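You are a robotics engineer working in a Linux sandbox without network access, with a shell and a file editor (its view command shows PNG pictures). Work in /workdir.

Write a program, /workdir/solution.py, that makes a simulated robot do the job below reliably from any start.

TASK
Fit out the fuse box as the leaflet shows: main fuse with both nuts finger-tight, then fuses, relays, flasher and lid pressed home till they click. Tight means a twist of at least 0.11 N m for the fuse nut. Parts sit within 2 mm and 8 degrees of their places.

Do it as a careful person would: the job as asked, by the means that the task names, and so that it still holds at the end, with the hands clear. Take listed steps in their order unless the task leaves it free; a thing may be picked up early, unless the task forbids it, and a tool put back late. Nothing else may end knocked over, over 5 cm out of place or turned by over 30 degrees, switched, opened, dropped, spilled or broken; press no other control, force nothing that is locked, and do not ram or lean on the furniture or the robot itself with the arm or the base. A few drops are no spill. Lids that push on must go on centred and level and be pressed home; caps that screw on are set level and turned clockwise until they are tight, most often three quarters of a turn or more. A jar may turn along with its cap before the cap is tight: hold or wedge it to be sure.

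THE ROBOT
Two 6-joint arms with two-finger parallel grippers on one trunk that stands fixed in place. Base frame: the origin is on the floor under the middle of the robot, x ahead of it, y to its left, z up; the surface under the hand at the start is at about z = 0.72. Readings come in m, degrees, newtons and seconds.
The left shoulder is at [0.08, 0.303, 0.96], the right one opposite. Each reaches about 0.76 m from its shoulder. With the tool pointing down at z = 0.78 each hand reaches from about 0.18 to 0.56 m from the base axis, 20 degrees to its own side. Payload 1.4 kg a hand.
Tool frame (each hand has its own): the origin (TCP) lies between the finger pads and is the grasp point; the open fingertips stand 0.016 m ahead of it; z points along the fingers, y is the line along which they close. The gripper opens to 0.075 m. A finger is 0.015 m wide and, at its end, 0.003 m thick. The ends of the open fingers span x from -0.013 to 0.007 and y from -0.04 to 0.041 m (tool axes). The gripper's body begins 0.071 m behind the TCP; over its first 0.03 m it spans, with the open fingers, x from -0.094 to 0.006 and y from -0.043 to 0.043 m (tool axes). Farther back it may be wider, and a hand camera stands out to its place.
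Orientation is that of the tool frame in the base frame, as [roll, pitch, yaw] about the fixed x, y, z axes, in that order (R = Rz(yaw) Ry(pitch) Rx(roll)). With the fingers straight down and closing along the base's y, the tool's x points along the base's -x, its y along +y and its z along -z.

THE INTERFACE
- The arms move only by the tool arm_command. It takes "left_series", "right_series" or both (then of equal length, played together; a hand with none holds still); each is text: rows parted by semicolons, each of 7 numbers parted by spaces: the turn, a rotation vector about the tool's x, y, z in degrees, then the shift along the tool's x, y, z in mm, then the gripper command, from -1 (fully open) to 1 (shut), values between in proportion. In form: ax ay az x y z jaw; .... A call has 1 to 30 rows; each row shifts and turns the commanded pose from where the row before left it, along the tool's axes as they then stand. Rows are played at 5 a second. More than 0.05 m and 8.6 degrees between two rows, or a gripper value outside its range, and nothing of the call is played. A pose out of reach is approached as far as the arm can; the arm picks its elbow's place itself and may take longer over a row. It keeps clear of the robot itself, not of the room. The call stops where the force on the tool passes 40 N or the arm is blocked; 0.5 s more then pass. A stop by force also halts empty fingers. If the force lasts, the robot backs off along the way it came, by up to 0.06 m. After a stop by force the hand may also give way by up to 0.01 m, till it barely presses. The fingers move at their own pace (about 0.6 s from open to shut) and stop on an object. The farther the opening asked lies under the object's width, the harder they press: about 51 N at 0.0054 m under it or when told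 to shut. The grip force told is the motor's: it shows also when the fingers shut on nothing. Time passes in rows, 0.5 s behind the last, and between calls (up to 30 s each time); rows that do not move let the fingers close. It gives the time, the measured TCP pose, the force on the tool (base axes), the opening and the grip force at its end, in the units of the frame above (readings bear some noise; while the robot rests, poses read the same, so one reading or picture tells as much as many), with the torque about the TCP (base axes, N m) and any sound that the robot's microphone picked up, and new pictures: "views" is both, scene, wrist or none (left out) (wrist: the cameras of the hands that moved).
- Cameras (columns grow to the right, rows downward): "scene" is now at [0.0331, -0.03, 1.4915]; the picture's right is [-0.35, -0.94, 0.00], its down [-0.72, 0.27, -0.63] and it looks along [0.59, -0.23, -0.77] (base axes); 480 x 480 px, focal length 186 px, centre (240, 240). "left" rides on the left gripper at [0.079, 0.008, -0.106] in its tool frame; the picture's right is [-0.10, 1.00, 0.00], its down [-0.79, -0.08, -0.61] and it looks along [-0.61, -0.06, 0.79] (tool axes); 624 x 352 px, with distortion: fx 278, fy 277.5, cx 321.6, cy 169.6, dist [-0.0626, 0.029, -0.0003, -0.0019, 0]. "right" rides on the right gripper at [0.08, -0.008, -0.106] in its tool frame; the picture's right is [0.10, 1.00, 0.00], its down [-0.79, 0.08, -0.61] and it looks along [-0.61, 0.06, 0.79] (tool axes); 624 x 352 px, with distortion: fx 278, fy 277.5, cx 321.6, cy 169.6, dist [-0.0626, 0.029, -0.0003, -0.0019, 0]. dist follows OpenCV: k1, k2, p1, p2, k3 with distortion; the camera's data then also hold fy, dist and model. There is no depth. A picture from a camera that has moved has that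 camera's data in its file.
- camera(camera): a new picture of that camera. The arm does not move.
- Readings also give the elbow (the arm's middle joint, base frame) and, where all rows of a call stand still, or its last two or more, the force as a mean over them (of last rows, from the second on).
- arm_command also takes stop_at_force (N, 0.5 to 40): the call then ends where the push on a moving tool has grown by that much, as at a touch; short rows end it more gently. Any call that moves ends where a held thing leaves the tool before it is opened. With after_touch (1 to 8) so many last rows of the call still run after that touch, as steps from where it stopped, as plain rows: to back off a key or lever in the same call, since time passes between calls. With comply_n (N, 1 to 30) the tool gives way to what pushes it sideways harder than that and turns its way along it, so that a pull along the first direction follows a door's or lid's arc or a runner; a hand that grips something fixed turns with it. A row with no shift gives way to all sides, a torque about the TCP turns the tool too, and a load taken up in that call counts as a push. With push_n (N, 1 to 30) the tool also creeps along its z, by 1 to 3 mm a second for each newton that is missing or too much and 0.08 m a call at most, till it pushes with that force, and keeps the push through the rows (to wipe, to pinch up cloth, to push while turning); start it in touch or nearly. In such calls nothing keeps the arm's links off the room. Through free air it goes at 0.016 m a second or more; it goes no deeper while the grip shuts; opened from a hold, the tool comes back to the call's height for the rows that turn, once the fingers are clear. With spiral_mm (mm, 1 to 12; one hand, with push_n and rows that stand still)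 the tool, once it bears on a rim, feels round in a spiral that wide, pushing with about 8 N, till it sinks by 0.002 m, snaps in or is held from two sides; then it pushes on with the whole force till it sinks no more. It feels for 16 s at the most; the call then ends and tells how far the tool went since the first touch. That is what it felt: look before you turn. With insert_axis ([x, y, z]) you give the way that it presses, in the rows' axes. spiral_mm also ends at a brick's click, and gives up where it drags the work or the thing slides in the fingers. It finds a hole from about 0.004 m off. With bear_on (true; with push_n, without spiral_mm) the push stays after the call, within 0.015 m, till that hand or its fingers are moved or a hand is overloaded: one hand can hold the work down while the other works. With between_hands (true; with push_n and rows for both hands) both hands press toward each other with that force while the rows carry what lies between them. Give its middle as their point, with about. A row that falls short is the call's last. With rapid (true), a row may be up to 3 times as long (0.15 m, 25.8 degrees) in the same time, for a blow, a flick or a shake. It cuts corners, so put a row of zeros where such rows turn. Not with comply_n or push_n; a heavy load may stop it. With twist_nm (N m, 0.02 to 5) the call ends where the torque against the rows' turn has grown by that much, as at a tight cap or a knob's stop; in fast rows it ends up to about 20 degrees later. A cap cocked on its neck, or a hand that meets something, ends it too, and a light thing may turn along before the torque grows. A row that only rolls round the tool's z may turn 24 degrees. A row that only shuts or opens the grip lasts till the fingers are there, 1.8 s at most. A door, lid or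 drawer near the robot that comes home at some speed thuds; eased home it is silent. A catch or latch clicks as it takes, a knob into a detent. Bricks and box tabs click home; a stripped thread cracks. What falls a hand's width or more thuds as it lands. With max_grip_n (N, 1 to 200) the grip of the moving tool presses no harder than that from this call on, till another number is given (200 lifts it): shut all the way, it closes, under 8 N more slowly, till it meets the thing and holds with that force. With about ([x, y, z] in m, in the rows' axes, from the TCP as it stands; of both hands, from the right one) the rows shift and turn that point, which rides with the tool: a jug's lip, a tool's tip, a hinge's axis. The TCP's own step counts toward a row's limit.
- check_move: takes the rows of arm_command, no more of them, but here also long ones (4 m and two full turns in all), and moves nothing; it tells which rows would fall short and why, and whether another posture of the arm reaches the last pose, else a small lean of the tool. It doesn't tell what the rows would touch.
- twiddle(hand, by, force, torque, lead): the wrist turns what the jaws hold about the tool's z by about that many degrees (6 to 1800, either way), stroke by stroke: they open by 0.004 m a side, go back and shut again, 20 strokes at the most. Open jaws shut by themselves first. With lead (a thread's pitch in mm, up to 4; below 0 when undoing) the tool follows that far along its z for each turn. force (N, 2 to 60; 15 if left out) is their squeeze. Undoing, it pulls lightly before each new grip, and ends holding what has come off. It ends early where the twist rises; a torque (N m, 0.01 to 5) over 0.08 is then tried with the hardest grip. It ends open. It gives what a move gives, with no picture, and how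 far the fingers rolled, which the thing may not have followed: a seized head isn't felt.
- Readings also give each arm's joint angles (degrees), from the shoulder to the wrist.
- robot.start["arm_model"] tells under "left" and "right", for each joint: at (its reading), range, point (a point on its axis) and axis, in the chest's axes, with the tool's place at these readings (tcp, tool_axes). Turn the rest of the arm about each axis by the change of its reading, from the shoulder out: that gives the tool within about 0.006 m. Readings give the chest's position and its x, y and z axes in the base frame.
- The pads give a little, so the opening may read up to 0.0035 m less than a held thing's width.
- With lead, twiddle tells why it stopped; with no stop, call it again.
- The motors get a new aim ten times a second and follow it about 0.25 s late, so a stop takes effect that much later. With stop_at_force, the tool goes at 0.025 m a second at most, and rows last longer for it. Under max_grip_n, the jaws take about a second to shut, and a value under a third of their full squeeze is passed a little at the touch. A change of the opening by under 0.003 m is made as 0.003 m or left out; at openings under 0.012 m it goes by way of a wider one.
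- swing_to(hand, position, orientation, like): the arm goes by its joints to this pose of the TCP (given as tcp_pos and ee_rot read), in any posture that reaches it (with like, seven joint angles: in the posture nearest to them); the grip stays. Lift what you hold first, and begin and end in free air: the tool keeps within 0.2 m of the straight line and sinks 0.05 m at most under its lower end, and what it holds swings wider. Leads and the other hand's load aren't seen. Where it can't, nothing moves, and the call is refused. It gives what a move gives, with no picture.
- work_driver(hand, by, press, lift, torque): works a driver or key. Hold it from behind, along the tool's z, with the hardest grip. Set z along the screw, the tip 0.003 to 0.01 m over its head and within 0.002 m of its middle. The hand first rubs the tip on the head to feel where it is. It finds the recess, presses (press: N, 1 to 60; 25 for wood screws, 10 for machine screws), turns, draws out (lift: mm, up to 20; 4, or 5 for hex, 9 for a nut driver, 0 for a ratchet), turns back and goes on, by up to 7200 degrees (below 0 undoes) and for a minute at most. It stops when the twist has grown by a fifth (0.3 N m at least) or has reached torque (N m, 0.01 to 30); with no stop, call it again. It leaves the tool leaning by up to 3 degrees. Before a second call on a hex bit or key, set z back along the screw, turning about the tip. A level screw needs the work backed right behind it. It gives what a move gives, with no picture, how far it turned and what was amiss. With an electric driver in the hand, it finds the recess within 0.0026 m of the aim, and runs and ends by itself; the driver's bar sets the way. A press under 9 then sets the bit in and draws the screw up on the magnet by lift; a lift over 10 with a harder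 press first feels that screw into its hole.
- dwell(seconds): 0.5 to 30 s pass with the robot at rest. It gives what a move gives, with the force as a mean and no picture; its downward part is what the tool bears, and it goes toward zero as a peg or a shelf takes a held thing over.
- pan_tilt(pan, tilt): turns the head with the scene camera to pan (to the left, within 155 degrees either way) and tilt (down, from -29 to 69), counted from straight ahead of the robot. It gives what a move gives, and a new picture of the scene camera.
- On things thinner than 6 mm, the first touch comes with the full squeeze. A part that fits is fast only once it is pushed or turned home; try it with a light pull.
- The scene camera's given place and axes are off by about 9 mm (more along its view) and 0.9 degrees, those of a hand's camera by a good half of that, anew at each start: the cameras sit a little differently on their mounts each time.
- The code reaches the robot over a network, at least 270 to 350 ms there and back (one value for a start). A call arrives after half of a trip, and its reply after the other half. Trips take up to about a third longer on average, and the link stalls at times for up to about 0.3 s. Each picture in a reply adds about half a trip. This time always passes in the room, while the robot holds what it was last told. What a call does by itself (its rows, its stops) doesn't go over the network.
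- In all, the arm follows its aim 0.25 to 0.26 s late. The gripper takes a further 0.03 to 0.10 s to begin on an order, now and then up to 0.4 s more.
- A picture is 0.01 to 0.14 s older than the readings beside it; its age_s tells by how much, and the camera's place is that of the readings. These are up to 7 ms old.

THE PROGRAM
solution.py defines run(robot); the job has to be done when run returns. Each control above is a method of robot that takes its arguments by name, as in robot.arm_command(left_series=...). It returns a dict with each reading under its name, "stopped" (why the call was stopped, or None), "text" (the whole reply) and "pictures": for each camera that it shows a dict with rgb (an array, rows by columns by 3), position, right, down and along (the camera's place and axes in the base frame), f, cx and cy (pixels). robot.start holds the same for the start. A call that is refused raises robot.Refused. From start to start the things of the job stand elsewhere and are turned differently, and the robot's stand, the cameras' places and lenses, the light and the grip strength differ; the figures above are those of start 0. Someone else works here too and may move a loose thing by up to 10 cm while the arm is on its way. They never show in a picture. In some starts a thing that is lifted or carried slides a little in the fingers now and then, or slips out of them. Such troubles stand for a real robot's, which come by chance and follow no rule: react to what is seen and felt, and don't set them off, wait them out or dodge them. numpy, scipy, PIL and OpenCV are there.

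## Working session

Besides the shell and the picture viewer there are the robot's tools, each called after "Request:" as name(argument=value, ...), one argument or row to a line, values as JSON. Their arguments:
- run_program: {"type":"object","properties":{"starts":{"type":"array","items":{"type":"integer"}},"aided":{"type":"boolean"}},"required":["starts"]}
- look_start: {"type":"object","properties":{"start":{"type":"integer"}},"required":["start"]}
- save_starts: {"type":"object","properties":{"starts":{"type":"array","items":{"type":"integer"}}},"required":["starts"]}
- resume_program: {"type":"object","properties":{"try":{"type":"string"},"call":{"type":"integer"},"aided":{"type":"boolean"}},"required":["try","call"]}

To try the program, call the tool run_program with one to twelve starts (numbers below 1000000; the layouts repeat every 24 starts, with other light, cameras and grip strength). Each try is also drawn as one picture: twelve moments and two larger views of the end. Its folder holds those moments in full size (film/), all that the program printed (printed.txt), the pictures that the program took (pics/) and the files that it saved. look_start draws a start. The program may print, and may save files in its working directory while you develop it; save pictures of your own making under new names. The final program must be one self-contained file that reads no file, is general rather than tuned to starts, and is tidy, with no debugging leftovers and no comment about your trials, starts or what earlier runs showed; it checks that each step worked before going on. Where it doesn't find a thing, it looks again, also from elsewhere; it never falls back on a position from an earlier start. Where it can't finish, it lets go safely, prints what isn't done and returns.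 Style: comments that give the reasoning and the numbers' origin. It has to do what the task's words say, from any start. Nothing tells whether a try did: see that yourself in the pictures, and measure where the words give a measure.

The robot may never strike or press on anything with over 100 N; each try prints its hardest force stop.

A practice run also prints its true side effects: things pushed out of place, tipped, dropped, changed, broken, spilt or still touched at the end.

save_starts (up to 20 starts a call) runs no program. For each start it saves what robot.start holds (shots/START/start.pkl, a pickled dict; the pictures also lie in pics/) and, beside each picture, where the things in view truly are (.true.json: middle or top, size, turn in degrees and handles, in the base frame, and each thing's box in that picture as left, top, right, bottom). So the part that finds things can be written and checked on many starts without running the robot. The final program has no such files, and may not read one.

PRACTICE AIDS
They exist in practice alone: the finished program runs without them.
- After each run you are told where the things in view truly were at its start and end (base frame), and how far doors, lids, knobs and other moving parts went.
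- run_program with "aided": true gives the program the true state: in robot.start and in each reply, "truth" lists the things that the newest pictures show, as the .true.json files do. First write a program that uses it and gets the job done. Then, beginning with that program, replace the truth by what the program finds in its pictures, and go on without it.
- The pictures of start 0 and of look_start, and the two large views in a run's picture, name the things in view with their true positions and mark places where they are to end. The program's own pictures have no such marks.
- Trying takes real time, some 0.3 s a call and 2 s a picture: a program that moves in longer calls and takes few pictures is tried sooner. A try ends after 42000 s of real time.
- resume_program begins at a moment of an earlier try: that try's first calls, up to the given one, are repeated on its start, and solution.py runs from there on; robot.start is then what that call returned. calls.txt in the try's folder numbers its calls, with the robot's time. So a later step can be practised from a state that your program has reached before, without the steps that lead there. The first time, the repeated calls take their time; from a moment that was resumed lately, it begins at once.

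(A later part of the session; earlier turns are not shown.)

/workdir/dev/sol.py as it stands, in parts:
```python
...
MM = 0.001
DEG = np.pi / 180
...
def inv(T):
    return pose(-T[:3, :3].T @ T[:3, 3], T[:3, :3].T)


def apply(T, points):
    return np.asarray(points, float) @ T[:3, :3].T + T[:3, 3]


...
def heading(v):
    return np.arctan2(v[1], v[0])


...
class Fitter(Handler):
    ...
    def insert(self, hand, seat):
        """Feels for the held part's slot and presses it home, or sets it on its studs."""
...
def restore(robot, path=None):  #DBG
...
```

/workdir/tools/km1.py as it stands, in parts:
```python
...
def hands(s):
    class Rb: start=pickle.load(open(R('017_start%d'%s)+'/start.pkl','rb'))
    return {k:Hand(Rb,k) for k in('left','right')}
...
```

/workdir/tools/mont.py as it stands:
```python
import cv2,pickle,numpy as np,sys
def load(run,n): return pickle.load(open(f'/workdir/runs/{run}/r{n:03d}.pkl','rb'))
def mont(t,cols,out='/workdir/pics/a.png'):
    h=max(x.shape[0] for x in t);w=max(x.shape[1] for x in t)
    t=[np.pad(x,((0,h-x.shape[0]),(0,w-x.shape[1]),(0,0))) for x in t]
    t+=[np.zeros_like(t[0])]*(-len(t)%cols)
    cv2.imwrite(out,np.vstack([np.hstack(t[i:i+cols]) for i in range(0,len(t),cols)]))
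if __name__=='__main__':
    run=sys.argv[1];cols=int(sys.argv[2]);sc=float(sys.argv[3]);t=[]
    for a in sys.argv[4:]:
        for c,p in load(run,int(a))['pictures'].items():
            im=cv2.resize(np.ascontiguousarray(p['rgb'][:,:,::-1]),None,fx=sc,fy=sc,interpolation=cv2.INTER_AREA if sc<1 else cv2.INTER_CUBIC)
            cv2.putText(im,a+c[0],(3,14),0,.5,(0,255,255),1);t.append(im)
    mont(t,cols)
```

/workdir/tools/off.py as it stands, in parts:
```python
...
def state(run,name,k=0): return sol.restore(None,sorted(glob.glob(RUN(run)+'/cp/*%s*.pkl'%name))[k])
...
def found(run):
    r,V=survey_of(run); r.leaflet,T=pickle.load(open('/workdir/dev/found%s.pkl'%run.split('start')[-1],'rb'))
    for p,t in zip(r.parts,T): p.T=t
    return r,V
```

Request:
run_program(
  starts=[53,55,57,59,61,63,64,68],
)

```text
start 53: the program ran to its end; ended at 4817 s after 2457 calls; force stops 1, the hardest at 40 N; side effects: none; picture: runs/050_start53/film.png
truly, at the start (base frame, m): main fuse middle [0.367, 0.21, 0.726], turned 35.0 degrees; ten amp fuse middle [0.377, -0.076, 0.722], turned 37.0 degrees; fifteen amp fuse middle [0.613, -0.09, 0.722], turned 98.0 degrees; twenty amp fuse middle [0.309, -0.254, 0.722], turned 107.0 degrees; ten amp fuse middle [0.623, -0.134, 0.722], turned 75.0 degrees; thirty amp fuse middle [0.346, -0.017, 0.722], turned -69.0 degrees; fifteen amp fuse middle [0.513, -0.388, 0.722], turned 54.0 degrees; five amp fuse middle [0.263, -0.136, 0.722], turned 107.0 degrees; twenty amp fuse middle [0.579, -0.354, 0.722], turned 54.0 degrees; horn relay middle [0.268, -0.308, 0.734], turned 99.0 degrees; fan relay middle [0.38, 0.037, 0.734], turned 89.0 degrees; pump relay middle [0.632, -0.015, 0.734], turned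 119.0 degrees; flasher unit middle [0.317, -0.125, 0.734], turned 177.0 degrees; cartridge fuse middle [0.255, -0.256, 0.726], turned 68.0 degrees; cartridge fuse middle [0.394, 0.082, 0.726], turned 97.0 degrees; fuse nut middle [0.391, 0.403, 0.725], turned -76.0 degrees
truly, at the end (base frame, m): main fuse middle [0.51, -0.027, 0.757], turned 78.0 degrees; ten amp fuse middle [0.478, 0.035, 0.751], turned 78.0 degrees; fifteen amp fuse middle [0.486, 0.074, 0.751], turned -102.0 degrees; twenty amp fuse middle [0.482, 0.054, 0.751], turned -102.0 degrees; ten amp fuse middle [0.49, 0.093, 0.751], turned -102.0 degrees; thirty amp fuse middle [0.473, 0.015, 0.751], turned -102.0 degrees; fifteen amp fuse middle [0.47, -0.005, 0.751], turned -102.0 degrees; five amp fuse middle [0.465, -0.024, 0.751], turned 78.0 degrees; twenty amp fuse middle [0.461, -0.044, 0.751], turned -102.0 degrees; horn relay middle [0.575, 0.075, 0.755], turned -102.0 degrees; fan relay middle [0.565, 0.029, 0.755], turned -102.0 degrees; pump relay middle [0.556, -0.017, 0.755], turned -102.0 degrees; flasher unit middle [0.546, -0.062, 0.756], turned -105.0 degrees; cartridge fuse middle [0.534, 0.088, 0.747], turned -102.0 degrees; cartridge fuse middle [0.526, 0.051, 0.747], turned -103.0 degrees; fuse nut middle [0.505, -0.051, 0.758], turned 116.0 degrees
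The fuse box is fitted out.

start 55: the program ran to its end; ended at 6796 s after 3173 calls; force stops 0; side effects: none; picture: runs/050_start55/film.png
truly, at the start (base frame, m): main fuse middle [0.426, 0.167, 0.726], turned 49.0 degrees; ten amp fuse middle [0.594, -0.263, 0.722], turned -3.0 degrees; fifteen amp fuse middle [0.593, -0.115, 0.722], turned 14.0 degrees; twenty amp fuse middle [0.566, -0.175, 0.722], turned 174.0 degrees; ten amp fuse middle [0.243, -0.072, 0.722], turned -109.0 degrees; thirty amp fuse middle [0.467, -0.185, 0.722], turned 79.0 degrees; fifteen amp fuse middle [0.287, -0.033, 0.722], turned -17.0 degrees; five amp fuse middle [0.575, -0.303, 0.722], turned -120.0 degrees; twenty amp fuse middle [0.34, -0.044, 0.722], turned -145.0 degrees; horn relay middle [0.268, -0.388, 0.734], turned 152.0 degrees; fan relay middle [0.356, 0.004, 0.734], turned 76.0 degrees; pump relay middle [0.664, -0.446, 0.734], turned -153.0 degrees; flasher unit middle [0.64, -0.129, 0.734], turned -2.0 degrees; cartridge fuse middle [0.567, -0.367, 0.726], turned -125.0 degrees; cartridge fuse middle [0.5, 0.071, 0.73], turned 59.0 degrees; fuse nut middle [0.581, 0.088, 0.725], turned -8.0 degrees
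truly, at the end (base frame, m): main fuse middle [0.476, -0.088, 0.757], turned -98.0 degrees; ten amp fuse middle [0.45, 0.031, 0.751], turned -99.0 degrees; fifteen amp fuse middle [0.435, -0.067, 0.751], turned 81.0 degrees; twenty amp fuse middle [0.429, -0.107, 0.751], turned 81.0 degrees; ten amp fuse middle [0.442, -0.028, 0.751], turned -99.0 degrees; thirty amp fuse middle [0.438, -0.048, 0.751], turned 81.0 degrees; fifteen amp fuse middle [0.448, 0.012, 0.751], turned -99.0 degrees; five amp fuse middle [0.432, -0.087, 0.751], turned 81.0 degrees; twenty amp fuse middle [0.444, -0.008, 0.751], turned 81.0 degrees; horn relay middle [0.537, 0.018, 0.755], turned -99.0 degrees; fan relay middle [0.529, -0.028, 0.755], turned -98.0 degrees; pump relay middle [0.522, -0.075, 0.755], turned -99.0 degrees; flasher unit middle [0.515, -0.12, 0.756], turned -99.0 degrees; cartridge fuse middle [0.495, 0.029, 0.747], turned -99.0 degrees; cartridge fuse middle [0.489, -0.009, 0.747], turned -99.0 degrees; fuse nut middle [0.473, -0.112, 0.758], turned -176.0 degrees
The fuse box is fitted out.

start 57: the program ran to its end; ended at 7226 s after 3380 calls; force stops 0; side effects: none; picture: runs/050_start57/film.png
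truly, at the start (base frame, m): main fuse middle [0.306, 0.247, 0.726], turned -127.0 degrees; ten amp fuse middle [0.669, -0.098, 0.722], turned -81.0 degrees; fifteen amp fuse middle [0.356, -0.167, 0.722], turned 173.0 degrees; twenty amp fuse middle [0.455, -0.267, 0.722], turned -64.0 degrees; ten amp fuse middle [0.328, -0.013, 0.722], turned -112.0 degrees; thirty amp fuse middle [0.574, 0.223, 0.722], turned 35.0 degrees; fifteen amp fuse middle [0.382, -0.019, 0.722], turned -34.0 degrees; twenty amp fuse middle [0.314, 0.112, 0.722], turned -101.0 degrees; horn relay middle [0.536, 0.04, 0.736], turned -86.0 degrees; fan relay middle [0.655, 0.182, 0.734], turned 38.0 degrees; pump relay middle [0.639, 0.102, 0.734], turned 173.0 degrees; flasher unit middle [0.677, -0.242, 0.734], turned -82.0 degrees; cartridge fuse middle [0.378, 0.136, 0.726], turned -20.0 degrees; cartridge fuse middle [0.576, 0.17, 0.726], turned -145.0 degrees; fuse nut middle [0.375, 0.207, 0.725], turned 28.0 degrees; fuse nut middle [0.613, 0.231, 0.725], turned -129.0 degrees
truly, at the end (base frame, m): main fuse middle [0.481, 0.123, 0.757], turned 96.0 degrees; ten amp fuse middle [0.426, 0.232, 0.751], turned -84.0 degrees; fifteen amp fuse middle [0.435, 0.132, 0.751], turned -84.0 degrees; twenty amp fuse middle [0.43, 0.192, 0.751], turned -84.0 degrees; ten amp fuse middle [0.432, 0.172, 0.751], turned -84.0 degrees; thirty amp fuse middle [0.434, 0.152, 0.751], turned -84.0 degrees; fifteen amp fuse middle [0.428, 0.212, 0.751], turned -84.0 degrees; five amp fuse middle [0.438, 0.112, 0.751], turned -84.0 degrees; twenty amp fuse middle [0.44, 0.092, 0.751], turned -84.0 degrees; horn relay middle [0.512, 0.24, 0.755], turned -84.0 degrees; fan relay middle [0.517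, 0.194, 0.755], turned -84.0 degrees; pump relay middle [0.522, 0.147, 0.755], turned -84.0 degrees; flasher unit middle [0.526, 0.101, 0.756], turned -85.0 degrees; cartridge fuse middle [0.469, 0.24, 0.747], turned 96.0 degrees; cartridge fuse middle [0.473, 0.202, 0.747], turned 95.0 degrees; fuse nut middle [0.483, 0.099, 0.758], turned 176.0 degrees
The 30 A cartridge was not found.
The fuse box is fitted out.

start 59: the program ran to its end; ended at 6508 s after 3224 calls; force stops 1, the hardest at 40 N; side effects: none; picture: runs/050_start59/film.png
truly, at the start (base frame, m): main fuse middle [0.376, 0.185, 0.726], turned -157.0 degrees; ten amp fuse middle [0.458, 0.093, 0.722], turned 142.0 degrees; fifteen amp fuse middle [0.439, 0.028, 0.722], turned 178.0 degrees; ten amp fuse middle [0.427, 0.125, 0.722], turned 43.0 degrees; thirty amp fuse middle [0.718, 0.155, 0.722], turned -165.0 degrees; five amp fuse middle [0.333, 0.04, 0.722], turned 114.0 degrees; twenty amp fuse middle [0.41, 0.038, 0.722], turned -163.0 degrees; horn relay middle [0.565, -0.039, 0.737], turned -83.0 degrees; fan relay middle [0.53, 0.221, 0.737], turned 97.0 degrees; pump relay middle [0.634, -0.349, 0.734], turned -17.0 degrees; flasher unit middle [0.358, -0.16, 0.734], turned 94.0 degrees; cartridge fuse middle [0.5, -0.331, 0.726], turned 111.0 degrees; cartridge fuse middle [0.437, -0.024, 0.726], turned -107.0 degrees; fuse nut middle [0.547, 0.311, 0.725], turned 115.0 degrees; fuse nut middle [0.393, 0.059, 0.725], turned -14.0 degrees; fuse box lid middle [0.372, 0.376, 0.749], turned -5.0 degrees
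truly, at the end (base frame, m): main fuse middle [0.548, 0.049, 0.757], turned 96.0 degrees; ten amp fuse middle [0.49, 0.156, 0.751], turned -83.0 degrees; fifteen amp fuse middle [0.492, 0.137, 0.751], turned -83.0 degrees; twenty amp fuse middle [0.507, 0.018, 0.751], turned -83.0 degrees; ten amp fuse middle [0.497, 0.097, 0.751], turned -83.0 degrees; thirty amp fuse middle [0.5, 0.077, 0.751], turned -83.0 degrees; fifteen amp fuse middle [0.69, -0.069, 0.722], turned -44.0 degrees; five amp fuse middle [0.505, 0.037, 0.751], turned -83.0 degrees; twenty amp fuse middle [0.494, 0.117, 0.751], turned 97.0 degrees; horn relay middle [0.576, 0.167, 0.755], turned -83.0 degrees; fan relay middle [0.582, 0.121, 0.755], turned -83.0 degrees; pump relay middle [0.587, 0.074, 0.755], turned -83.0 degrees; flasher unit middle [0.593, 0.028, 0.756], turned 98.0 degrees; cartridge fuse middle [0.533, 0.166, 0.747], turned -83.0 degrees; cartridge fuse middle [0.537, 0.128, 0.747], turned -83.0 degrees; fuse nut middle [0.544, 0.075, 0.758], turned 23.0 degrees
Not done: 15 A fuse of slot 6, lid

start 61: the program ran to its end; ended at 5778 s after 2751 calls; force stops 0; side effects: none; picture: runs/050_start61/film.png
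truly, at the start (base frame, m): main fuse middle [0.376, 0.2, 0.726], turned -178.0 degrees; ten amp fuse middle [0.329, -0.136, 0.722], turned 7.0 degrees; fifteen amp fuse middle [0.369, -0.544, 0.722], turned 38.0 degrees; twenty amp fuse middle [0.208, -0.335, 0.722], turned 168.0 degrees; ten amp fuse middle [0.299, -0.267, 0.722], turned -149.0 degrees; thirty amp fuse middle [0.375, -0.253, 0.722], turned -71.0 degrees; fifteen amp fuse middle [0.357, -0.084, 0.722], turned -138.0 degrees; five amp fuse middle [0.6, -0.353, 0.722], turned 171.0 degrees; twenty amp fuse middle [0.26, -0.241, 0.722], turned -6.0 degrees; horn relay middle [0.63, -0.278, 0.734], turned -147.0 degrees; fan relay middle [0.601, -0.054, 0.734], turned -71.0 degrees; pump relay middle [0.263, -0.388, 0.734], turned -62.0 degrees; flasher unit middle [0.616, -0.423, 0.734], turned -151.0 degrees; cartridge fuse middle [0.608, -0.517, 0.726], turned -93.0 degrees; cartridge fuse middle [0.424, -0.581, 0.726], turned 57.0 degrees; fuse nut middle [0.292, -0.187, 0.725], turned 65.0 degrees
truly, at the end (base frame, m): main fuse middle [0.489, -0.188, 0.757], turned -97.0 degrees; ten amp fuse middle [0.457, -0.072, 0.751], turned 84.0 degrees; fifteen amp fuse middle [0.454, -0.092, 0.751], turned 84.0 degrees; ten amp fuse middle [0.45, -0.131, 0.751], turned 84.0 degrees; thirty amp fuse middle [0.449, -0.151, 0.751], turned 84.0 degrees; fifteen amp fuse middle [0.446, -0.171, 0.751], turned 84.0 degrees; twenty amp fuse middle [0.453, -0.112, 0.751], turned 84.0 degrees; horn relay middle [0.543, -0.081, 0.756], turned -96.0 degrees; fan relay middle [0.538, -0.128, 0.755], turned -96.0 degrees; pump relay middle [0.533, -0.174, 0.755], turned -96.0 degrees; flasher unit middle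 [0.528, -0.22, 0.756], turned 85.0 degrees; cartridge fuse middle [0.501, -0.073, 0.747], turned -96.0 degrees; cartridge fuse middle [0.497, -0.11, 0.747], turned 84.0 degrees; fuse box lid middle [0.493, -0.146, 0.772], turned 84.0 degrees; fuse block middle [0.476, -0.401, 0.728], turned -96.0 degrees; short lead boot middle [0.492, 0.518, 0.728], turned 174.0 degrees
The fuse box is fitted out.

start 63: the program ran to its end; ended at 6351 s after 3050 calls; force stops 0; side effects: none; picture: runs/050_start63/film.png
truly, at the start (base frame, m): main fuse middle [0.376, 0.064, 0.726], turned -144.0 degrees; ten amp fuse middle [0.642, -0.288, 0.722], turned 74.0 degrees; fifteen amp fuse middle [0.565, -0.274, 0.722], turned 8.0 degrees; twenty amp fuse middle [0.553, -0.011, 0.722], turned 56.0 degrees; thirty amp fuse middle [0.288, -0.266, 0.722], turned -169.0 degrees; fifteen amp fuse middle [0.361, -0.172, 0.722], turned -107.0 degrees; five amp fuse middle [0.573, -0.338, 0.722], turned 91.0 degrees; twenty amp fuse middle [0.362, -0.563, 0.722], turned -40.0 degrees; fan relay middle [0.651, -0.206, 0.734], turned 179.0 degrees; pump relay middle [0.324, -0.424, 0.734], turned -12.0 degrees; flasher unit middle [0.503, -0.556, 0.734], turned -77.0 degrees; cartridge fuse middle [0.384, -0.051, 0.726], turned -80.0 degrees; fuse nut middle [0.521, 0.036, 0.725], turned -136.0 degrees; fuse nut middle [0.316, 0.139, 0.725], turned -55.0 degrees; fuse box lid middle [0.68, 0.098, 0.749], turned -106.0 degrees; fuse block middle [0.443, -0.382, 0.728], turned -104.0 degrees
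truly, at the end (base frame, m): main fuse middle [0.485, -0.174, 0.757], turned -104.0 degrees; ten amp fuse middle [0.469, -0.053, 0.751], turned 76.0 degrees; fifteen amp fuse middle [0.465, -0.073, 0.751], turned 76.0 degrees; twenty amp fuse middle [0.459, -0.092, 0.751], turned 76.0 degrees; ten amp fuse middle [0.454, -0.111, 0.751], turned 76.0 degrees; thirty amp fuse middle [0.45, -0.131, 0.751], turned 76.0 degrees; fifteen amp fuse middle [0.445, -0.15, 0.751], turned 76.0 degrees; five amp fuse middle [0.44, -0.17, 0.751], turned 76.0 degrees; twenty amp fuse middle [0.435, -0.189, 0.751], turned 76.0 degrees; horn relay middle [0.554, -0.074, 0.755], turned -104.0 degrees; fan relay middle [0.542, -0.12, 0.755], turned -104.0 degrees; pump relay middle [0.531, -0.165, 0.755], turned -104.0 degrees; flasher unit middle [0.52, -0.21, 0.756], turned 75.0 degrees; cartridge fuse middle [0.504, -0.097, 0.747], turned -105.0 degrees; fuse box lid middle [0.68, 0.098, 0.749], turned -106.0 degrees; fuse block middle [0.444, -0.382, 0.728], turned -104.0 degrees
The 30 A cartridge was not found.
Not done: 30 A cartridge, lid

start 64: the program ran to its end; ended at 5318 s after 2641 calls; force stops 0; side effects: none; picture: runs/050_start64/film.png
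truly, at the start (base frame, m): main fuse middle [0.53, 0.153, 0.726], turned -71.0 degrees; ten amp fuse middle [0.379, -0.106, 0.722], turned 24.0 degrees; fifteen amp fuse middle [0.238, -0.396, 0.722], turned 1.0 degrees; twenty amp fuse middle [0.376, -0.153, 0.722], turned 73.0 degrees; ten amp fuse middle [0.621, -0.393, 0.722], turned -115.0 degrees; thirty amp fuse middle [0.494, -0.071, 0.726], turned 63.0 degrees; fifteen amp fuse middle [0.706, -0.488, 0.722], turned -125.0 degrees; five amp fuse middle [0.599, -0.34, 0.722], turned -142.0 degrees; twenty amp fuse middle [0.351, -0.266, 0.722], turned 45.0 degrees; horn relay middle [0.643, -0.495, 0.734], turned 9.0 degrees; fan relay middle [0.619, -0.556, 0.734], turned -134.0 degrees; pump relay middle [0.255, -0.274, 0.734], turned 126.0 degrees; flasher unit middle [0.457, -0.645, 0.734], turned -120.0 degrees; cartridge fuse middle [0.297, -0.541, 0.726], turned -82.0 degrees; cartridge fuse middle [0.204, -0.358, 0.726], turned 138.0 degrees; fuse nut middle [0.346, -0.191, 0.725], turned 33.0 degrees
truly, at the end (base frame, m): main fuse middle [0.493, -0.243, 0.757], turned 76.0 degrees; twenty amp fuse middle [0.443, -0.258, 0.751], turned 75.0 degrees; horn relay middle [0.563, -0.144, 0.755], turned -104.0 degrees; fan relay middle [0.551, -0.19, 0.755], turned -104.0 degrees; pump relay middle [0.539, -0.235, 0.755], turned -104.0 degrees; flasher unit middle [0.528, -0.28, 0.756], turned 77.0 degrees; fuse nut middle [0.487, -0.267, 0.758], turned -80.0 degrees; fuse box lid middle [0.504, -0.201, 0.772], turned 76.0 degrees; fuse block middle [0.449, -0.451, 0.728], turned -105.0 degrees; short lead boot middle [0.601, 0.456, 0.728], turned 165.0 degrees; long lead boot middle [0.633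, 0.392, 0.728], turned -15.0 degrees
The fuse box is fitted out.

start 68: the program ran to its end; ended at 5963 s after 3028 calls; force stops 1, the hardest at 40 N; side effects: none; picture: runs/050_start68/film.png
truly, at the start (base frame, m): main fuse middle [0.431, 0.236, 0.726], turned -125.0 degrees; ten amp fuse middle [0.423, -0.47, 0.722], turned 98.0 degrees; fifteen amp fuse middle [0.574, -0.508, 0.722], turned 16.0 degrees; twenty amp fuse middle [0.67, -0.073, 0.722], turned 155.0 degrees; ten amp fuse middle [0.315, -0.223, 0.722], turned 175.0 degrees; thirty amp fuse middle [0.251, -0.392, 0.722], turned 120.0 degrees; fifteen amp fuse middle [0.335, -0.437, 0.722], turned -60.0 degrees; five amp fuse middle [0.441, -0.23, 0.722], turned -134.0 degrees; twenty amp fuse middle [0.661, -0.208, 0.722], turned 2.0 degrees; horn relay middle [0.291, -0.333, 0.734], turned -3.0 degrees; fan relay middle [0.612, -0.106, 0.734], turned -123.0 degrees; pump relay middle [0.474, -0.517, 0.734], turned 88.0 degrees; cartridge fuse middle [0.592, -0.228, 0.726], turned -45.0 degrees; cartridge fuse middle [0.496, 0.022, 0.729], turned 116.0 degrees; fuse nut middle [0.535, 0.061, 0.725], turned 32.0 degrees; fuse nut middle [0.371, -0.053, 0.725], turned -79.0 degrees
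truly, at the end (base frame, m): main fuse middle [0.497, -0.146, 0.757], turned -96.0 degrees; ten amp fuse middle [0.466, -0.028, 0.751], turned -96.0 degrees; fifteen amp fuse middle [0.464, -0.048, 0.751], turned 84.0 degrees; ten amp fuse middle [0.459, -0.087, 0.751], turned 84.0 degrees; thirty amp fuse middle [0.457, -0.107, 0.751], turned 84.0 degrees; twenty amp fuse middle [0.461, -0.068, 0.751], turned 84.0 degrees; horn relay middle [0.552, -0.037, 0.755], turned -96.0 degrees; fan relay middle [0.547, -0.084, 0.755], turned -96.0 degrees; flasher unit middle [0.537, -0.176, 0.756], turned -97.0 degrees; fuse box lid middle [0.502, -0.102, 0.772], turned -96.0 degrees; fuse block middle [0.485, -0.357, 0.728], turned -96.0 degrees; short lead boot middle [0.501, 0.562, 0.728], turned 174.0 degrees; long lead boot middle [0.543, 0.504, 0.728], turned -6.0 degrees; long lead boot middle [0.586, 0.499, 0.728], turned -6.0 degrees
The fuse box is fitted out.
```

```bash
cd /workdir
tools/st 050 | cut -c1-900
```

```text
== start53 t=4806: survey lZ/Y30 layZ rZ/X30 MAIN@311; lZ/X50t25 layZ found(0.84 Z) rZ/X20 NUTL@812; lZ/Y30 NUTR@1136; rX/Z0 layX rX/Y0 30C@1235; lX/Y0 layX rX/Y0 40C@1334; r-Y/X0 HORN@1413; r-Y/X0 FAN@1510; r-Y/Z40 lay-Y l-Y/X0 [1541 v488 !pump or block is not where it was] found(0.77 -Y) l-Y/X0 PUMP@1638; lY/X12 FLASHER@1734; rY/Z30 layY rY/X0 B1@1831; rY/Z30 layY rY/X0 B2@1917; rY/X0 B3@1985; lY/X0 B4@2066; rY/X0 B5@2147; rY/X0 B6@2217; lY/X12 B7@2294; rY/X-15 B8@2373; lZ/Y20 LID@2433;
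== start55 t=6785: survey lZ/X0 layZ rZ/X10 MAIN@629; rZ/X0 rZ/X0 NUTL@938; lZ/X30 [943 v302 !out of left arm's reach] found(0.87 Z) lZ/X30t12 layZ found(0.88 Z) rZ/Y0 NUTR@1664; rX/Y12 30C@1749; lX/Z0 layX lX/Y0 40C@1843; r-Y/X-20 lay-Y r-Y/X0 HORN@1955; r-Y/X0 FAN@2031; r-Y/X50 lay-Y l-Y/X0 PUMP@2151; rY/Z30 layY found(0.85 -Y) l-Y/X0 FLASHER@2294; rY/X30 layY rY/X0 B1@2398; lY/X0 layY rY/X0 B2@2499; lY/X0 B3@2586; rY/X0 B4@2671; rY/X30 layY lY/X0 B5@2771; rY/X30 layY lY/X0 B6@2868; rY/X0 layY lY/X0 B7@2984; rY/X15 layY lY/X0 B8@3089; lZ/Y30 LID@3149;
== start57 t=7211: survey drag(b7 80) [552 v180 !no clear way for right arm] found(0.81 Y) drag(b7 80) found(0.85 Y) lZ/X0 MAIN@627; lZ/X30 layZ lZ/Y0 NUTL@937; lZ/X0 NUTR@1253; lX/Y0 layX rX/Y0 lX/Y0 rX/Y0 lX/Y0 rX/Y0 [1301 v409 !30c could not be brought to its seat] NOTFOUND lX/Y15 layX rX/Y0 40C@1838; r-Y/Z30 [1844 v573 !out of right arm's reach] found(0.77 -Y) r-Y/Z30 lay-Y r-Y/X0 HORN@1982; l-Y/X40 lay-Y r-Y/X0 FAN@2081; l-Y/X30 lay-Y r-Y/X0 [2211 v633 !left hand missed pump] lay-Y found(0.60 -Y) r-Y/X0 [2263 v642 !fingers missed pump] found(0.75 -Y) r-Y/X12 PUMP@2360; rY/X40 layY rY/X0 FLASHER@2482; rY/Z40 layY found(0.89 Y) rY/X0 B1@2599; rY/X0 B2@2678; rY/X0 B3@2758; rY/X0 B4@2833; lY/X15 layY rY/X0 B5@2928; rY/X0 B6@3008; rY/Z40 layY found(0.83 Y) rY/X0 B7@3125; rY/X12 B8@3200; rX/Y0 lX/Y0 rX/Y0 lX/Y0 rX/Y0 30C@3296; lZ/X0 LID@3353;
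== start59 t=6491: survey drag(b5 85) found(0.90 Y) drag(b6 10) [277 v88 !b6 or block is not where it was] found(0.85 Y) drag(b6 100) found(0.85 Y) drag(b6 45) found(0.87 Y) [357 v104 !no grip can lift b6] drag(b8 80) found(0.83 Y) drag(b8 70) found(0.79 Y) rY/Z40t12 layY found(0.87 Y) lZ/X30 MAIN@517; lZ/Y20 NUTL@889; lZ/Y30 NUTR@1722; rX/Y0 layX rX/Y0 30C@1827; rX/Y0 40C@1912; r-Y/X-37t12 lay-Y found(0.64 -Y) r-Y/X0 HORN@2048; l-Y/X0 lay-Y r-Y/X0 FAN@2164; r-Y/X30 lay-Y r-Y/X0 PUMP@2283; lY/X-15 FLASHER@2373; lY/X50t38 [2412 v771 !fingers missed b1] found(0.92 Y) lY/X50t38 layY found(0.89 Y) rY/X0 B1@2541; rY/X12 B2@2632; rY/X0 B3@2709; lY/X0 layY rY/X0 B4@2798; lY/X30t-25 layY found(0.92 Y) rY/X0 B5@2907; [2907 v916 !no grip can lift b6] found(0.86 Y) [2924 v920 !no grip can lift b6] found(0.85 Y) [2941 v924 !no grip can lift b6] found(0.86 Y) [2957 v928 !no grip can lift b6] found(0.
== start61 t=5768: survey lZ/X0 layZ rZ/X0 MAIN@315; rZ/Y0 NUTL@607; rZ/X30 layZ rZ/X0 NUTR@937; rX/Y30 layX lX/Y0 [966 v289 !30c or block is not where it was] found(0.72 X) lX/Y0 30C@1061; rX/Y0 layX lX/Y0 40C@1181; r-Y/X30 lay-Y l-Y/X0 HORN@1298; r-Y/Z30 lay-Y l-Y/X0 FAN@1409; r-Y/X0 lay-Y l-Y/X0 PUMP@1515; rX/X30 layX lX/X0 FLASHER@1725; lY/X-15 B1@1813; rY/X0 layY lY/X0 B2@1921; rY/X-20 layY lY/X0 B3@2011; rY/X0 layY lY/X0 B4@2119; rY/X0 layY lY/X0 B5@2232; lY/X0 B6@2320; rY/X15 layY lY/X0 B7@2412; rY/X-37 layY lY/X0 B8@2525; lZ/X30 [2549 v735 !left arm was stopped: stopped in row 7 (left hand): held thi] found(0.72 Z) lZ/X30 layZ rZ/X0 LID@2727;
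== start63 t=6328: survey rZ/X10 MAIN@285; lZ/X15 layZ rZ/Y0 NUTL@571; rZ/X0 NUTR@851; [851 v235 !no grip can lift 30c] found(0.93 X) [998 v282 !no grip can lift 30c] found(0.93 X) [1145 v329 !no grip can lift 30c] found(0.92 X) [1293 v376 !no grip can lift 30c] found(0.92 X) [1440 v423 !no grip can lift 30c] lX/Y0 40C@1522; r-Y/Z40 lay-Y l-Y/X0 HORN@1626; r-Y/X40 lay-Y l-Y/X0 FAN@1737; r-Y/X0 lay-Y l-Y/X0 PUMP@1830; rY/X15 layY lY/X0 FLASHER@1925; rY/Z30 layY lY/X0 B1@2020; rY/X15 layY lY/X0 B2@2115; lY/Z30 layY found(0.88 Y) lY/X0 B3@2232; rY/X30 layY lY/X0 B4@2334; rY/X-20 layY lY/X0 B5@2441; rY/X0 layY lY/X0 B6@2539; rY/X0 [2554 v708 !fingers missed b7] found(0.88 Y) rY/Z30 layY lY/X0 B7@2671; rY/X0 layY lY/X0 B8@2767; [2767 v768 !no grip can lift 30c] NOTFOUND
== start64 t=5308: survey lZ/X0 layZ rZ/X0 MAIN@313; rZ/Y0 NUTL@611; rZ/Y-15 [619 v192 !out of right arm's reach] found(0.91 Z) rZ/X-15 [649 v198 !out of right arm's reach] found(0.94 Z) rZ/X-15 [673 v204 !out of right arm's reach] found(0.95 Z) rZ/X30 layZ rZ/X0 NUTR@1002; rX/Y0 layX lX/Y0 30C@1102; rX/Z-37 layX lX/Y0 40C@1205; r-Y/X40 lay-Y l-Y/X0 HORN@1315; r-Y/Z40 lay-Y l-Y/X0 FAN@1434; r-Y/X0 lay-Y l-Y/X0 PUMP@1539; rY/X15 layY lY/X0 FLASHER@1661; lY/X0 B1@1737; rY/X-20 layY lY/X0 B2@1844; rY/X0 layY lY/X0 B3@1938; rY/Z30 layY lY/X0 B4@2056; lY/X30 [2078 v593 !fingers missed b5] found(0.97 Y) rY/X30 layY lY/X0 B5@2207; rY/Z50 layY found(0.92 Y) lY/X0 B6@2321; rY/X15 layY lY/X0 B7@2431; rY/X0 layY lY/X0 B8@2522; lZ/Y50 layZ rZ/X0 LID@2617;
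== start68 t=5952: survey drag(b8 75) found(0.62 Y) lZ/X0 layZ rZ/X0 MAIN@349; rZ/Y0 NUTL@735; lZ/X15 layZ rZ/Y0 [890 v276 !right arm was stopped: stopped in row 4 (right hand): force] NUTR@1076; rX/Y30 layX lX/Y0 [1125 v323 !left arm was stopped: stopped in row 13 (left hand): held th] found(0.94 X) lX/Y0 30C@1215; lX/Y12 lX/Y15 layX lX/Y0 40C@1329; r-Y/X0 HORN@1398; r-Y/X40 lay-Y l-Y/X0 FAN@1545; r-Y/X0 lay-Y l-Y/X0 PUMP@1644; r-Y/Z40 layX found(0.86 Y) lY/X0 [1809 v542 !flasher did not click] layZ found(0.74 Z) rZ/Y10 [2099 v688 !flasher did not go in] layZ found(0.73 Z) rZ/Y10 FLASHER@2176; rY/X0 B1@2249; rY/X30 layY lY/X0 B2@2350; rY/X30 layY lY/X0 B3@2457; rY/X0 layY lY/X0 B4@2551; rY/X0 layY lY/X0 B5@2640; rY/X0 layY lY/X0 B6@2729; rY/X30 layY lY/X0 B7@2820; lY/X50 layY lY/X0 B8@2915; lZ/X50 layZ rZ/X20 LID@3003;
```

```bash
cd /workdir; grep "FOUND 30 A cart" runs/050_start63/log.txt; grep "FOUND 15 A fuse of slot 6\|DRAG 15\|MOVED" runs/050_start59/log.txt | head -16; cat tools/far.py; ls runs/050_start63/cp | head -8; cat tools/vv tools/sv | head -40
```

```text
[252 81 557] FOUND 30 A cartridge 0.38 [ 0.14 -0.34  0.73] [ 1.  0. -0.]
[998 282 2286] FOUND 30 A cartridge 0.93 [ 0.14 -0.34  0.73] [1. 0. 0.]
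[1145 329 2614] FOUND 30 A cartridge 0.93 [ 0.14 -0.34  0.73] [1. 0. 0.]
[1293 376 2940] FOUND 30 A cartridge 0.92 [ 0.14 -0.34  0.73] [1. 0. 0.]
[1440 423 3272] FOUND 30 A cartridge 0.92 [ 0.14 -0.34  0.73] [1. 0. 0.]
[3024 851 6328] FOUND 30 A cartridge
[249 81 552] FOUND 15 A fuse of slot 6 0.85 [ 0.65 -0.    0.72] [ 0.  1. -0.]
[272 87 617] MOVED [-83.79  14.13  -0.15]
[272 87 617] DRAG 15 A fuse of slot 6 right [-5.   -8.66  0.  ] [23.5  77.99 51.    3.02 88.29 60.69] [50. 50.] [650.59  -3.99 722.7 ]
[296 92 690] FOUND 15 A fuse of slot 6 0.85 [ 0.71 -0.06  0.72] [-0.  1.  0.]
[296 92 690] DRAG 15 A fuse of slot 6 right [-50.   86.6   0. ] [12.62 89.15 27.9  18.73 86.15 87.87] [46. 46.] [713.35 -58.77 722.21]
[325 98 781] FOUND 15 A fuse of slot 6 0.85 [ 0.71 -0.03  0.72] [-0.  1.  0.]
[325 98 781] MOVED [-2.68 28.17  0.13]
[325 98 781] DRAG 15 A fuse of slot 6 right [-22.5  -38.97   0.  ] [ 26.3   91.34  26.18   8.01  95.06 -54.67] [56.   41.97] [710.66 -30.59 722.34]
[357 104 870] FOUND 15 A fuse of slot 6 0.87 [ 0.69 -0.07  0.72] [0. 1. 0.]
[357 104 870] MOVED [-23.09 -36.19   0.11]
[392 110 949] MOVED [-36.51  47.6    0.02]
[418 116 1007] MOVED [-20.82 -63.05   0.01]
[2924 920 6003] FOUND 15 A fuse of slot 6 0.86 [ 0.69 -0.07  0.72] [0. 1. 0.]
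[2941 924 6032] FOUND 15 A fuse of slot 6 0.85 [ 0.69 -0.07  0.72] [0. 1. 0.]
[2957 928 6059] FOUND 15 A fuse of slot 6 0.86 [ 0.69 -0.07  0.72] [0. 1. 0.]
[2973 932 6085] FOUND 15 A fuse of slot 6 0.87 [ 0.69 -0.07  0.72] [0. 1. 0.]
import sys; sys.path.insert(0,'/workdir/tools')
from off import *
def states():
    seen=set()
    for f in sorted(glob.glob('/workdir/runs/*/cp/*_found.pkl'))[::-1]:
        s=int(f.split('start')[1].split('/')[0])
        if s%24 in seen: continue
        try: r=sol.restore(None,f)
        except Exception as e: continue
        seen.add(s%24)
        for p,n in zip(r.parts,parts_list()): p.seat=n.seat
        yield s,r
if __name__=='__main__':
  for s,r in states():
    for p in r.parts:
        if p.T is None: continue
        f=r.fetches(p)
        if f and f[0][0]<AWKWARD: continue
        t=time.time(); d=r.dragging(p)
        reach=lambda x:min(np.linalg.norm((x-h.shoulder)[:2]) for h in r.hands)
        print(s,p.name[:9],'%.0f'%(reach(p.T[:3,3])/MM),'f %.1f'%f[0][0] if f else '-','NONE' if d is None else '%s len %.0f ->%.0f e%.0f lean %.0f'%(d[0].side[0],np.linalg.norm(d[2])/MM,reach(p.T[:3,3]+d[2])/MM,d[0].solve(d[1][0])[2]/DEG,np.arccos(-d[1][0,2,2])/DEG)+' %.0f p%.1f'%(np.arccos(-d[1][1,2,2])/DEG,r.prospects(p,(pose(d[2])@p.T)[None])[0]),'%.0fs'%(time.time()-t))
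0000232.5_calibrated.pkl
0000557.3_found.pkl
0000557.3_gathered.pkl
0000611.9_above_main_fuse.pkl
0000629.6_done_main_fuse.pkl
0000736.0_above_left_nut.pkl
0001300.0_done_left_nut.pkl
0001340.4_above_right_nut.pkl
#!/usr/bin/env python3
# vv RUN cols n1 n2 ... -> pics/a.png (whole views)
import sys,glob,pickle,cv2,numpy as np;sys.path.insert(0,'/workdir/tools');from mont import mont
ims=[]
for a in sys.argv[3:]:
    r,n=a.split(':') if ':' in a else (sys.argv[1],a)
    run=sorted(glob.glob('/workdir/runs/'+r+('' if 'start' in r else '_*')))[-1]
    d=pickle.load(open('%s/v/%04d.pkl'%(run,int(n)),'rb'));im=np.ascontiguousarray(cv2.imdecode(d['rgb'],-1)[:,:,::-1]);im=cv2.resize(im,(624,352));cv2.putText(im,n+d['side'][0],(4,16),0,.5,(0,255,255));ims.append(im)
mont(ims,int(sys.argv[2]))
#!/usr/bin/env python3
# sv RUN cols first_view last_view  : shots (crops) by view number, read from their order in the log
import sys,glob,cv2,re;sys.path.insert(0,'/workdir/tools');from mont import mont
ims=[]
for spec in sys.argv[2:]:
    r,a,b=spec.split(':'); run=sorted(glob.glob('/workdir/runs/'+r+('' if 'start' in r else '_*')))[-1]
    F=sorted(glob.glob(run+'/s/*.jpg'))
    ims+=[cv2.imread(f) for f in F if '_' in f.split('/')[-1] and int(a)<=int(f.split('_')[-1][:-4])<=int(b)]
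mont(ims[:40],int(sys.argv[1]))
```

View /workdir/runs/050_start63/film.png

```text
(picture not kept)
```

```bash
cd /workdir; cat > /tmp/a.py <<'E'
import sys;sys.path.insert(0,'/workdir/tools')
from off import *
r,V=found('031_start15'); r2=state('050_start63','found')
for a in r,r2: print('box',a.box[:3,3]/MM,heading(a.box[:3,0])/DEG)
for p,q in zip(r.parts,r2.parts):
    print(p.name[:12].ljust(12), None if p.T is None else apply(inv(r.box),p.T[:3,3])/MM, apply(inv(r2.box),q.T[:3,3])/MM, q.T[:3,3]/MM)
print(r2.hands[1].limits/DEG, r2.hands[1].shoulder)
# all near parts in all known states
for f in sorted(glob.glob('/workdir/runs/*/cp/*_found.pkl')):
    try: s=sol.restore(None,f)
    except Exception: continue
    print(f.split('/')[3],int(f.split('start')[1].split('/')[0])%24,(s.box[:2,3]/MM).round(),'%.0f'%(heading(s.box[:3,0])/DEG),[(k,*(p.T[:2,3]/MM).astype(int).tolist()) for k,p in enumerate(s.parts) if p.T is not None and p.T[0,3]<0.22])
E
python3 /tmp/a.py; grep "cand pink" runs/050_start63/log.txt | head -20
```

```text
box [ 494.88 -132.77  748.05] -13.968416866767349
box [ 494.17 -130.93  748.07] -14.055801701515714
main fuse    [-161.79  162.25  -22.03] [-162.29  162.11  -22.47] [376.11  65.73 725.6 ]
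left nut     [-15.79 169.23 -23.05] [-15.05 168.66 -23.07] [520.53  36.33 725.  ]
right nut    [-237.33  218.66  -23.12] [-238.23  218.63  -23.11] [316.17 139.01 724.97]
30 A cartrid [-220.46 -287.19  -22.18] [-291.81 -288.72  -22.09] [ 140.98 -340.14  725.98]
40 A cartrid [-126.86   51.42  -22.21] [-126.35   51.4   -22.08] [384.08 -50.39 726.  ]
horn relay   [ 238.4  -319.36  -14.12] [ 238.35 -318.56  -13.98] [ 648.01 -497.84  734.09]
fan relay    [175.6  -32.14 -14.07] [174.75 -32.68 -14.18] [ 655.75 -205.08  733.9 ]
pump relay   [ -99.99 -325.43  -14.32] [ -99.65 -325.16  -13.98] [ 318.53 -422.16  734.09]
flasher      [ 116.87 -408.31  -14.21] [ 117.33 -407.74  -14.44] [ 508.96 -554.96  733.64]
10 A fuse of [ 181.02 -111.5   -25.51] [ 181.18 -112.7   -25.5 ] [ 642.55 -284.26  722.57]
15 A fuse of [ 106.21 -119.23  -25.48] [ 105.88 -119.77  -25.54] [ 567.79 -272.84  722.54]
20 A fuse of [ 24.32 130.3  -26.56] [ 24.04 130.45 -25.52] [549.17 -10.23 722.55]
10 A fuse of [ 94.37  40.75 -25.59] [ 94.44  39.67 -25.56] [ 595.41 -115.39  722.52]
30 A fuse of [-171.04 -182.37  -25.59] [-170.38 -182.05  -25.54] [ 284.68 -266.15  722.54]
15 A fuse of [-120.88  -74.67  -25.62] [-120.09  -75.45  -25.52] [ 359.35 -174.96  722.56]
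5 A fuse of  [ 126.14 -177.16  -25.54] [ 126.11 -178.1   -25.47] [ 573.25 -334.33  722.61]
20 A fuse of [ -21.69 -451.99  -25.59] [ -21.11 -451.86  -25.59] [ 363.95 -564.14  722.49]
lid          [124.2  270.23  23.16] [124.06 268.31  22.53] [679.67  99.22 770.6 ]
[[-148.  173.]
 [ -88.  118.]
 [   2.  175.]
 [ -88.   88.]
 [   2.  178.]
 [-118.  118.]] [ 0.06 -0.3   0.92]
031_start13 13 [ 491. -146.] -6 [(11, 202, -334), (17, 195, -60)]
031_start15 15 [ 495. -133.] -14 [(3, 211, -358), (17, 204, -54)]
031_start22 22 [455. -65.] -9 [(8, 207, -159)]
031_start4 4 [475.  38.] -10 [(10, 216, -153)]
033_start10 10 [498. -18.] -6 []
033_start11 11 [542.  92.] 7 []
033_start12 12 [598. -36.] -14 []
033_start16 16 [ 502. -200.] -15 [(4, 201, -357)]
033_start18 18 [402. 199.] 30 []
033_start19 19 [529. -74.] -10 []
033_start23 23 [474. -60.] 13 []
033_start3 3 [479. -50.] -5 []
036_start10 10 [498. -19.] -6 []
036_start11 11 [542.  93.] 7 []
036_start12 12 [597. -36.] -15 []
036_start16 16 [ 503. -201.] -15 [(4, 201, -357)]
036_start18 18 [401. 199.] 30 []
036_start19 19 [529. -74.] -10 []
036_start23 23 [474. -60.] 13 []
036_start3 3 [478. -50.] -4 []
044_start24 0 [ 551. -185.] -10 []
044_start25 1 [479.  87.] 3 []
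044_start27 3 [478. -50.] -4 []
044_start34 10 [497. -19.] -6 []
044_start36 12 [597. -35.] -15 []
044_start38 14 [496. -88.] -5 []
044_start42 18 [403. 198.] 30 []
044_start43 19 [529. -74.] -10 []
048_start45 21 [ 460. -138.] -9 []
048_start47 23 [474. -58.] 13 []
048_start50 2 [506.   3.] -11 []
048_start52 4 [475.  40.] -10 [(14, 217, -151)]
048_start54 6 [442. 148.] 7 []
048_start56 8 [ 513. -121.] -9 []
048_start65 17 [465.  -5.] -13 [(9, 204, -178)]
048_start66 18 [404. 199.] 30 [(2, 170, 352)]
050_start53 5 [518.  17.] -12 []
050_start55 7 [484. -44.] -9 []
050_start57 9 [477. 168.] 6 []
050_start59 11 [541.  93.] 7 []
050_start61 13 [ 493. -146.] -6 [(16, 205, -334)]
050_start63 15 [ 494. -131.] -14 [(3, 140, -340)]
050_start64 16 [ 503. -201.] -15 [(4, 202, -357)]
050_start68 20 [ 501. -102.] -6 []
[180 58 397] cand pink cartridge 0.94 [-219.94 -286.48  -22.08] True
[252 81 557] cand pink cartridge 0.38 [-291.81 -288.72  -22.09] True
[998 282 2286] cand pink cartridge 0.93 [-291.39 -289.3   -22.08] True
[1145 329 2614] cand pink cartridge 0.93 [-291.66 -289.1   -22.08] True
[1293 376 2940] cand pink cartridge 0.92 [-291.54 -289.14  -22.08] True
[1440 423 3272] cand pink cartridge 0.92 [-291.58 -288.9   -22.08] True
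```

```bash
cd /workdir; tools/vv 050_start59 2 92 98 104 920; tools/l 050_start59 249 520 'settled|cand|faces|box|checkpoint|FOUND' 170
```

```text
[249 81 552] print blue [0.18 -0.01 -0.01 -0.02]
[249 81 552] print neutral [0.26 -0 0.01 -0.01]
[249 81 552] print flasher -12.0 0.48516986
[249 81 552] print neutral [0.41 -0.01 -0.04 -0.02]
[249 81 552] print pink -0.000 0.060
[249 81 552] print green 0.060 0.170
[249 81 552] DRAG 30 A#5 left [-82.1 22 0 ] [12.19 74.92 60.87 -7.8 102.48 90.82] [51.62 22.58] [713.84 155.87 722.73]
[254 82 582] locate 30 A#5 0.85 shown 1.00 True [-0.86 -1.53 -0.33] [-0.06 0.15 2.99]
[259 82 595] dragged [2.9 0.1 2.8]
[272 87 617] MOVED [-83.79 14.13 -0.15]
[272 87 617] DRAG 15 A#6 right [-5 -8.66 0 ] [23.5 77.99 51 3.02 88.29 60.69] [50 50] [650.59 -3.99 722.7 ]
[277 88 644] locate 15 A#6 0.00 shown 0.78 False [-4 12.87 -0.77] [-0.01 -0.01 15.5 ]
[277 88 644] TROUBLE the 15 A#6 or the block is not where it was 
[296 92 690] DRAG 15 A#6 right [-50 86.6 0 ] [12.62 89.15 27.9 18.73 86.15 87.87] [46 46] [713.35 -58.77 722.21]
[301 93 722] locate 15 A#6 0.86 shown 1.00 True [-0.23 -1.59 -0.01] [0.06 0.12 2.78]
[310 93 740] dragged [0.6 1.3 0 ]
[325 98 781] MOVED [-2.68 28.17 0.13]
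[325 98 781] DRAG 15 A#6 right [-22.5 -38.97 0 ] [26.3 91.34 26.18 8.01 95.06 -54.67] [56 41.97] [710.66 -30.59 722.34]
[329 99 818] locate 15 A#6 0.88 shown 1.00 True [-1.53 -1.18 -0.39] [-0.32 0.21 1.85]
[344 99 846] dragged [2.1 1.8 1.7]
[357 104 870] MOVED [-23.09 -36.19 0.11]
[357 104 870] TROUBLE no grip can lift the 15 A#6 
[362 104 882] DRAG 20 A#8 right [-56.57 56.57 0 ] [8.16 90.78 30.17 6.39 104.85 91.5 ] [55.41 33.88] [757.71 -168.06 722.49]
[366 105 902] locate 20 A#8 0.90 shown 1.00 True [-1.06 0.18 -0.18] [0.05 0.28 -0.89]
[379 105 927] dragged [2.1 -0.5 1.5]
[392 110 949] MOVED [-36.51 47.6 0.02]
[392 110 949] DRAG 20 A#8 right [-18.12 -67.61 0 ] [15.49 82.84 40.01 9.02 76.02 -57.12] [51.62 51.62] [721.2 -120.46 722.51]
[396 111 965] locate 20 A#8 0.72 shown 1.00 True [-1.01 -1.79 -0.44] [-0.33 0.07 0.64]
[405 111 983] dragged [0.9 0.1 2.2]
[418 116 1007] MOVED [-20.82 -63.05 0.01]
[418 116 1007] PICK 20 A#8 right [0 1 -0] [0 0 1] 40 12 0.0051 0.0348
[422 117 1017] locate 20 A#8 0.69 shown 0.59 True [-0.9 -1.37 -0.17] [0 0 3.31]
[435 118 1038] locate 20 A#8 0.10 shown 0.11 False [-1.37 1.17 -0.38] [0 0 -16.18]
[454 118 1071] shut right 0.0115 0.0188
[455 118 1073] LAY 20 A#8 [0.3 -0.02 0.72] [0 1 -0]
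[480 122 1136] PICK main fuse left [0 0 1] [-1 0 0] 30 0 0.0120 0.0340
[485 123 1151] locate main fuse 0.76 shown 1.00 True [-0.1 -1.2 -0.1] [-0.35 0.77 -0.18]
[488 124 1156] locate main fuse 0.76 shown 1.00 True [0.26 0.58 0.1 ] [0.12 -0.34 0.04]
[494 124 1167] shut left 0.017 0.0180
[500 126 1181] held left 3.00 [-0.05 0.35 0.07]
[509 132 1196] at [-0.19 0.23 14.5 ] [0.1 0.17 0.24] [-1.91 0.59 -0.42] 
[510 132 1198] pressed 3.0 [-0.07 -0.26 1.22]
[512 133 1201] at [0.07 1.01 4.03] [0.51 0.53 0.23] [1.74 -0.66 -0.04] 
[513 133 1204] pressed 3.0 [-1.67 0.55 3.66]
[515 134 1206] at [0.18 1.12 -0.41] [0.46 0.39 0.2 ] [0.54 -0.21 1.01] 
[517 135 1210] RESULT main fuse
[517 135 1210] PICK left nut left [0 0 1] [0 1 0] 20 0 0.0100 0.0290
```

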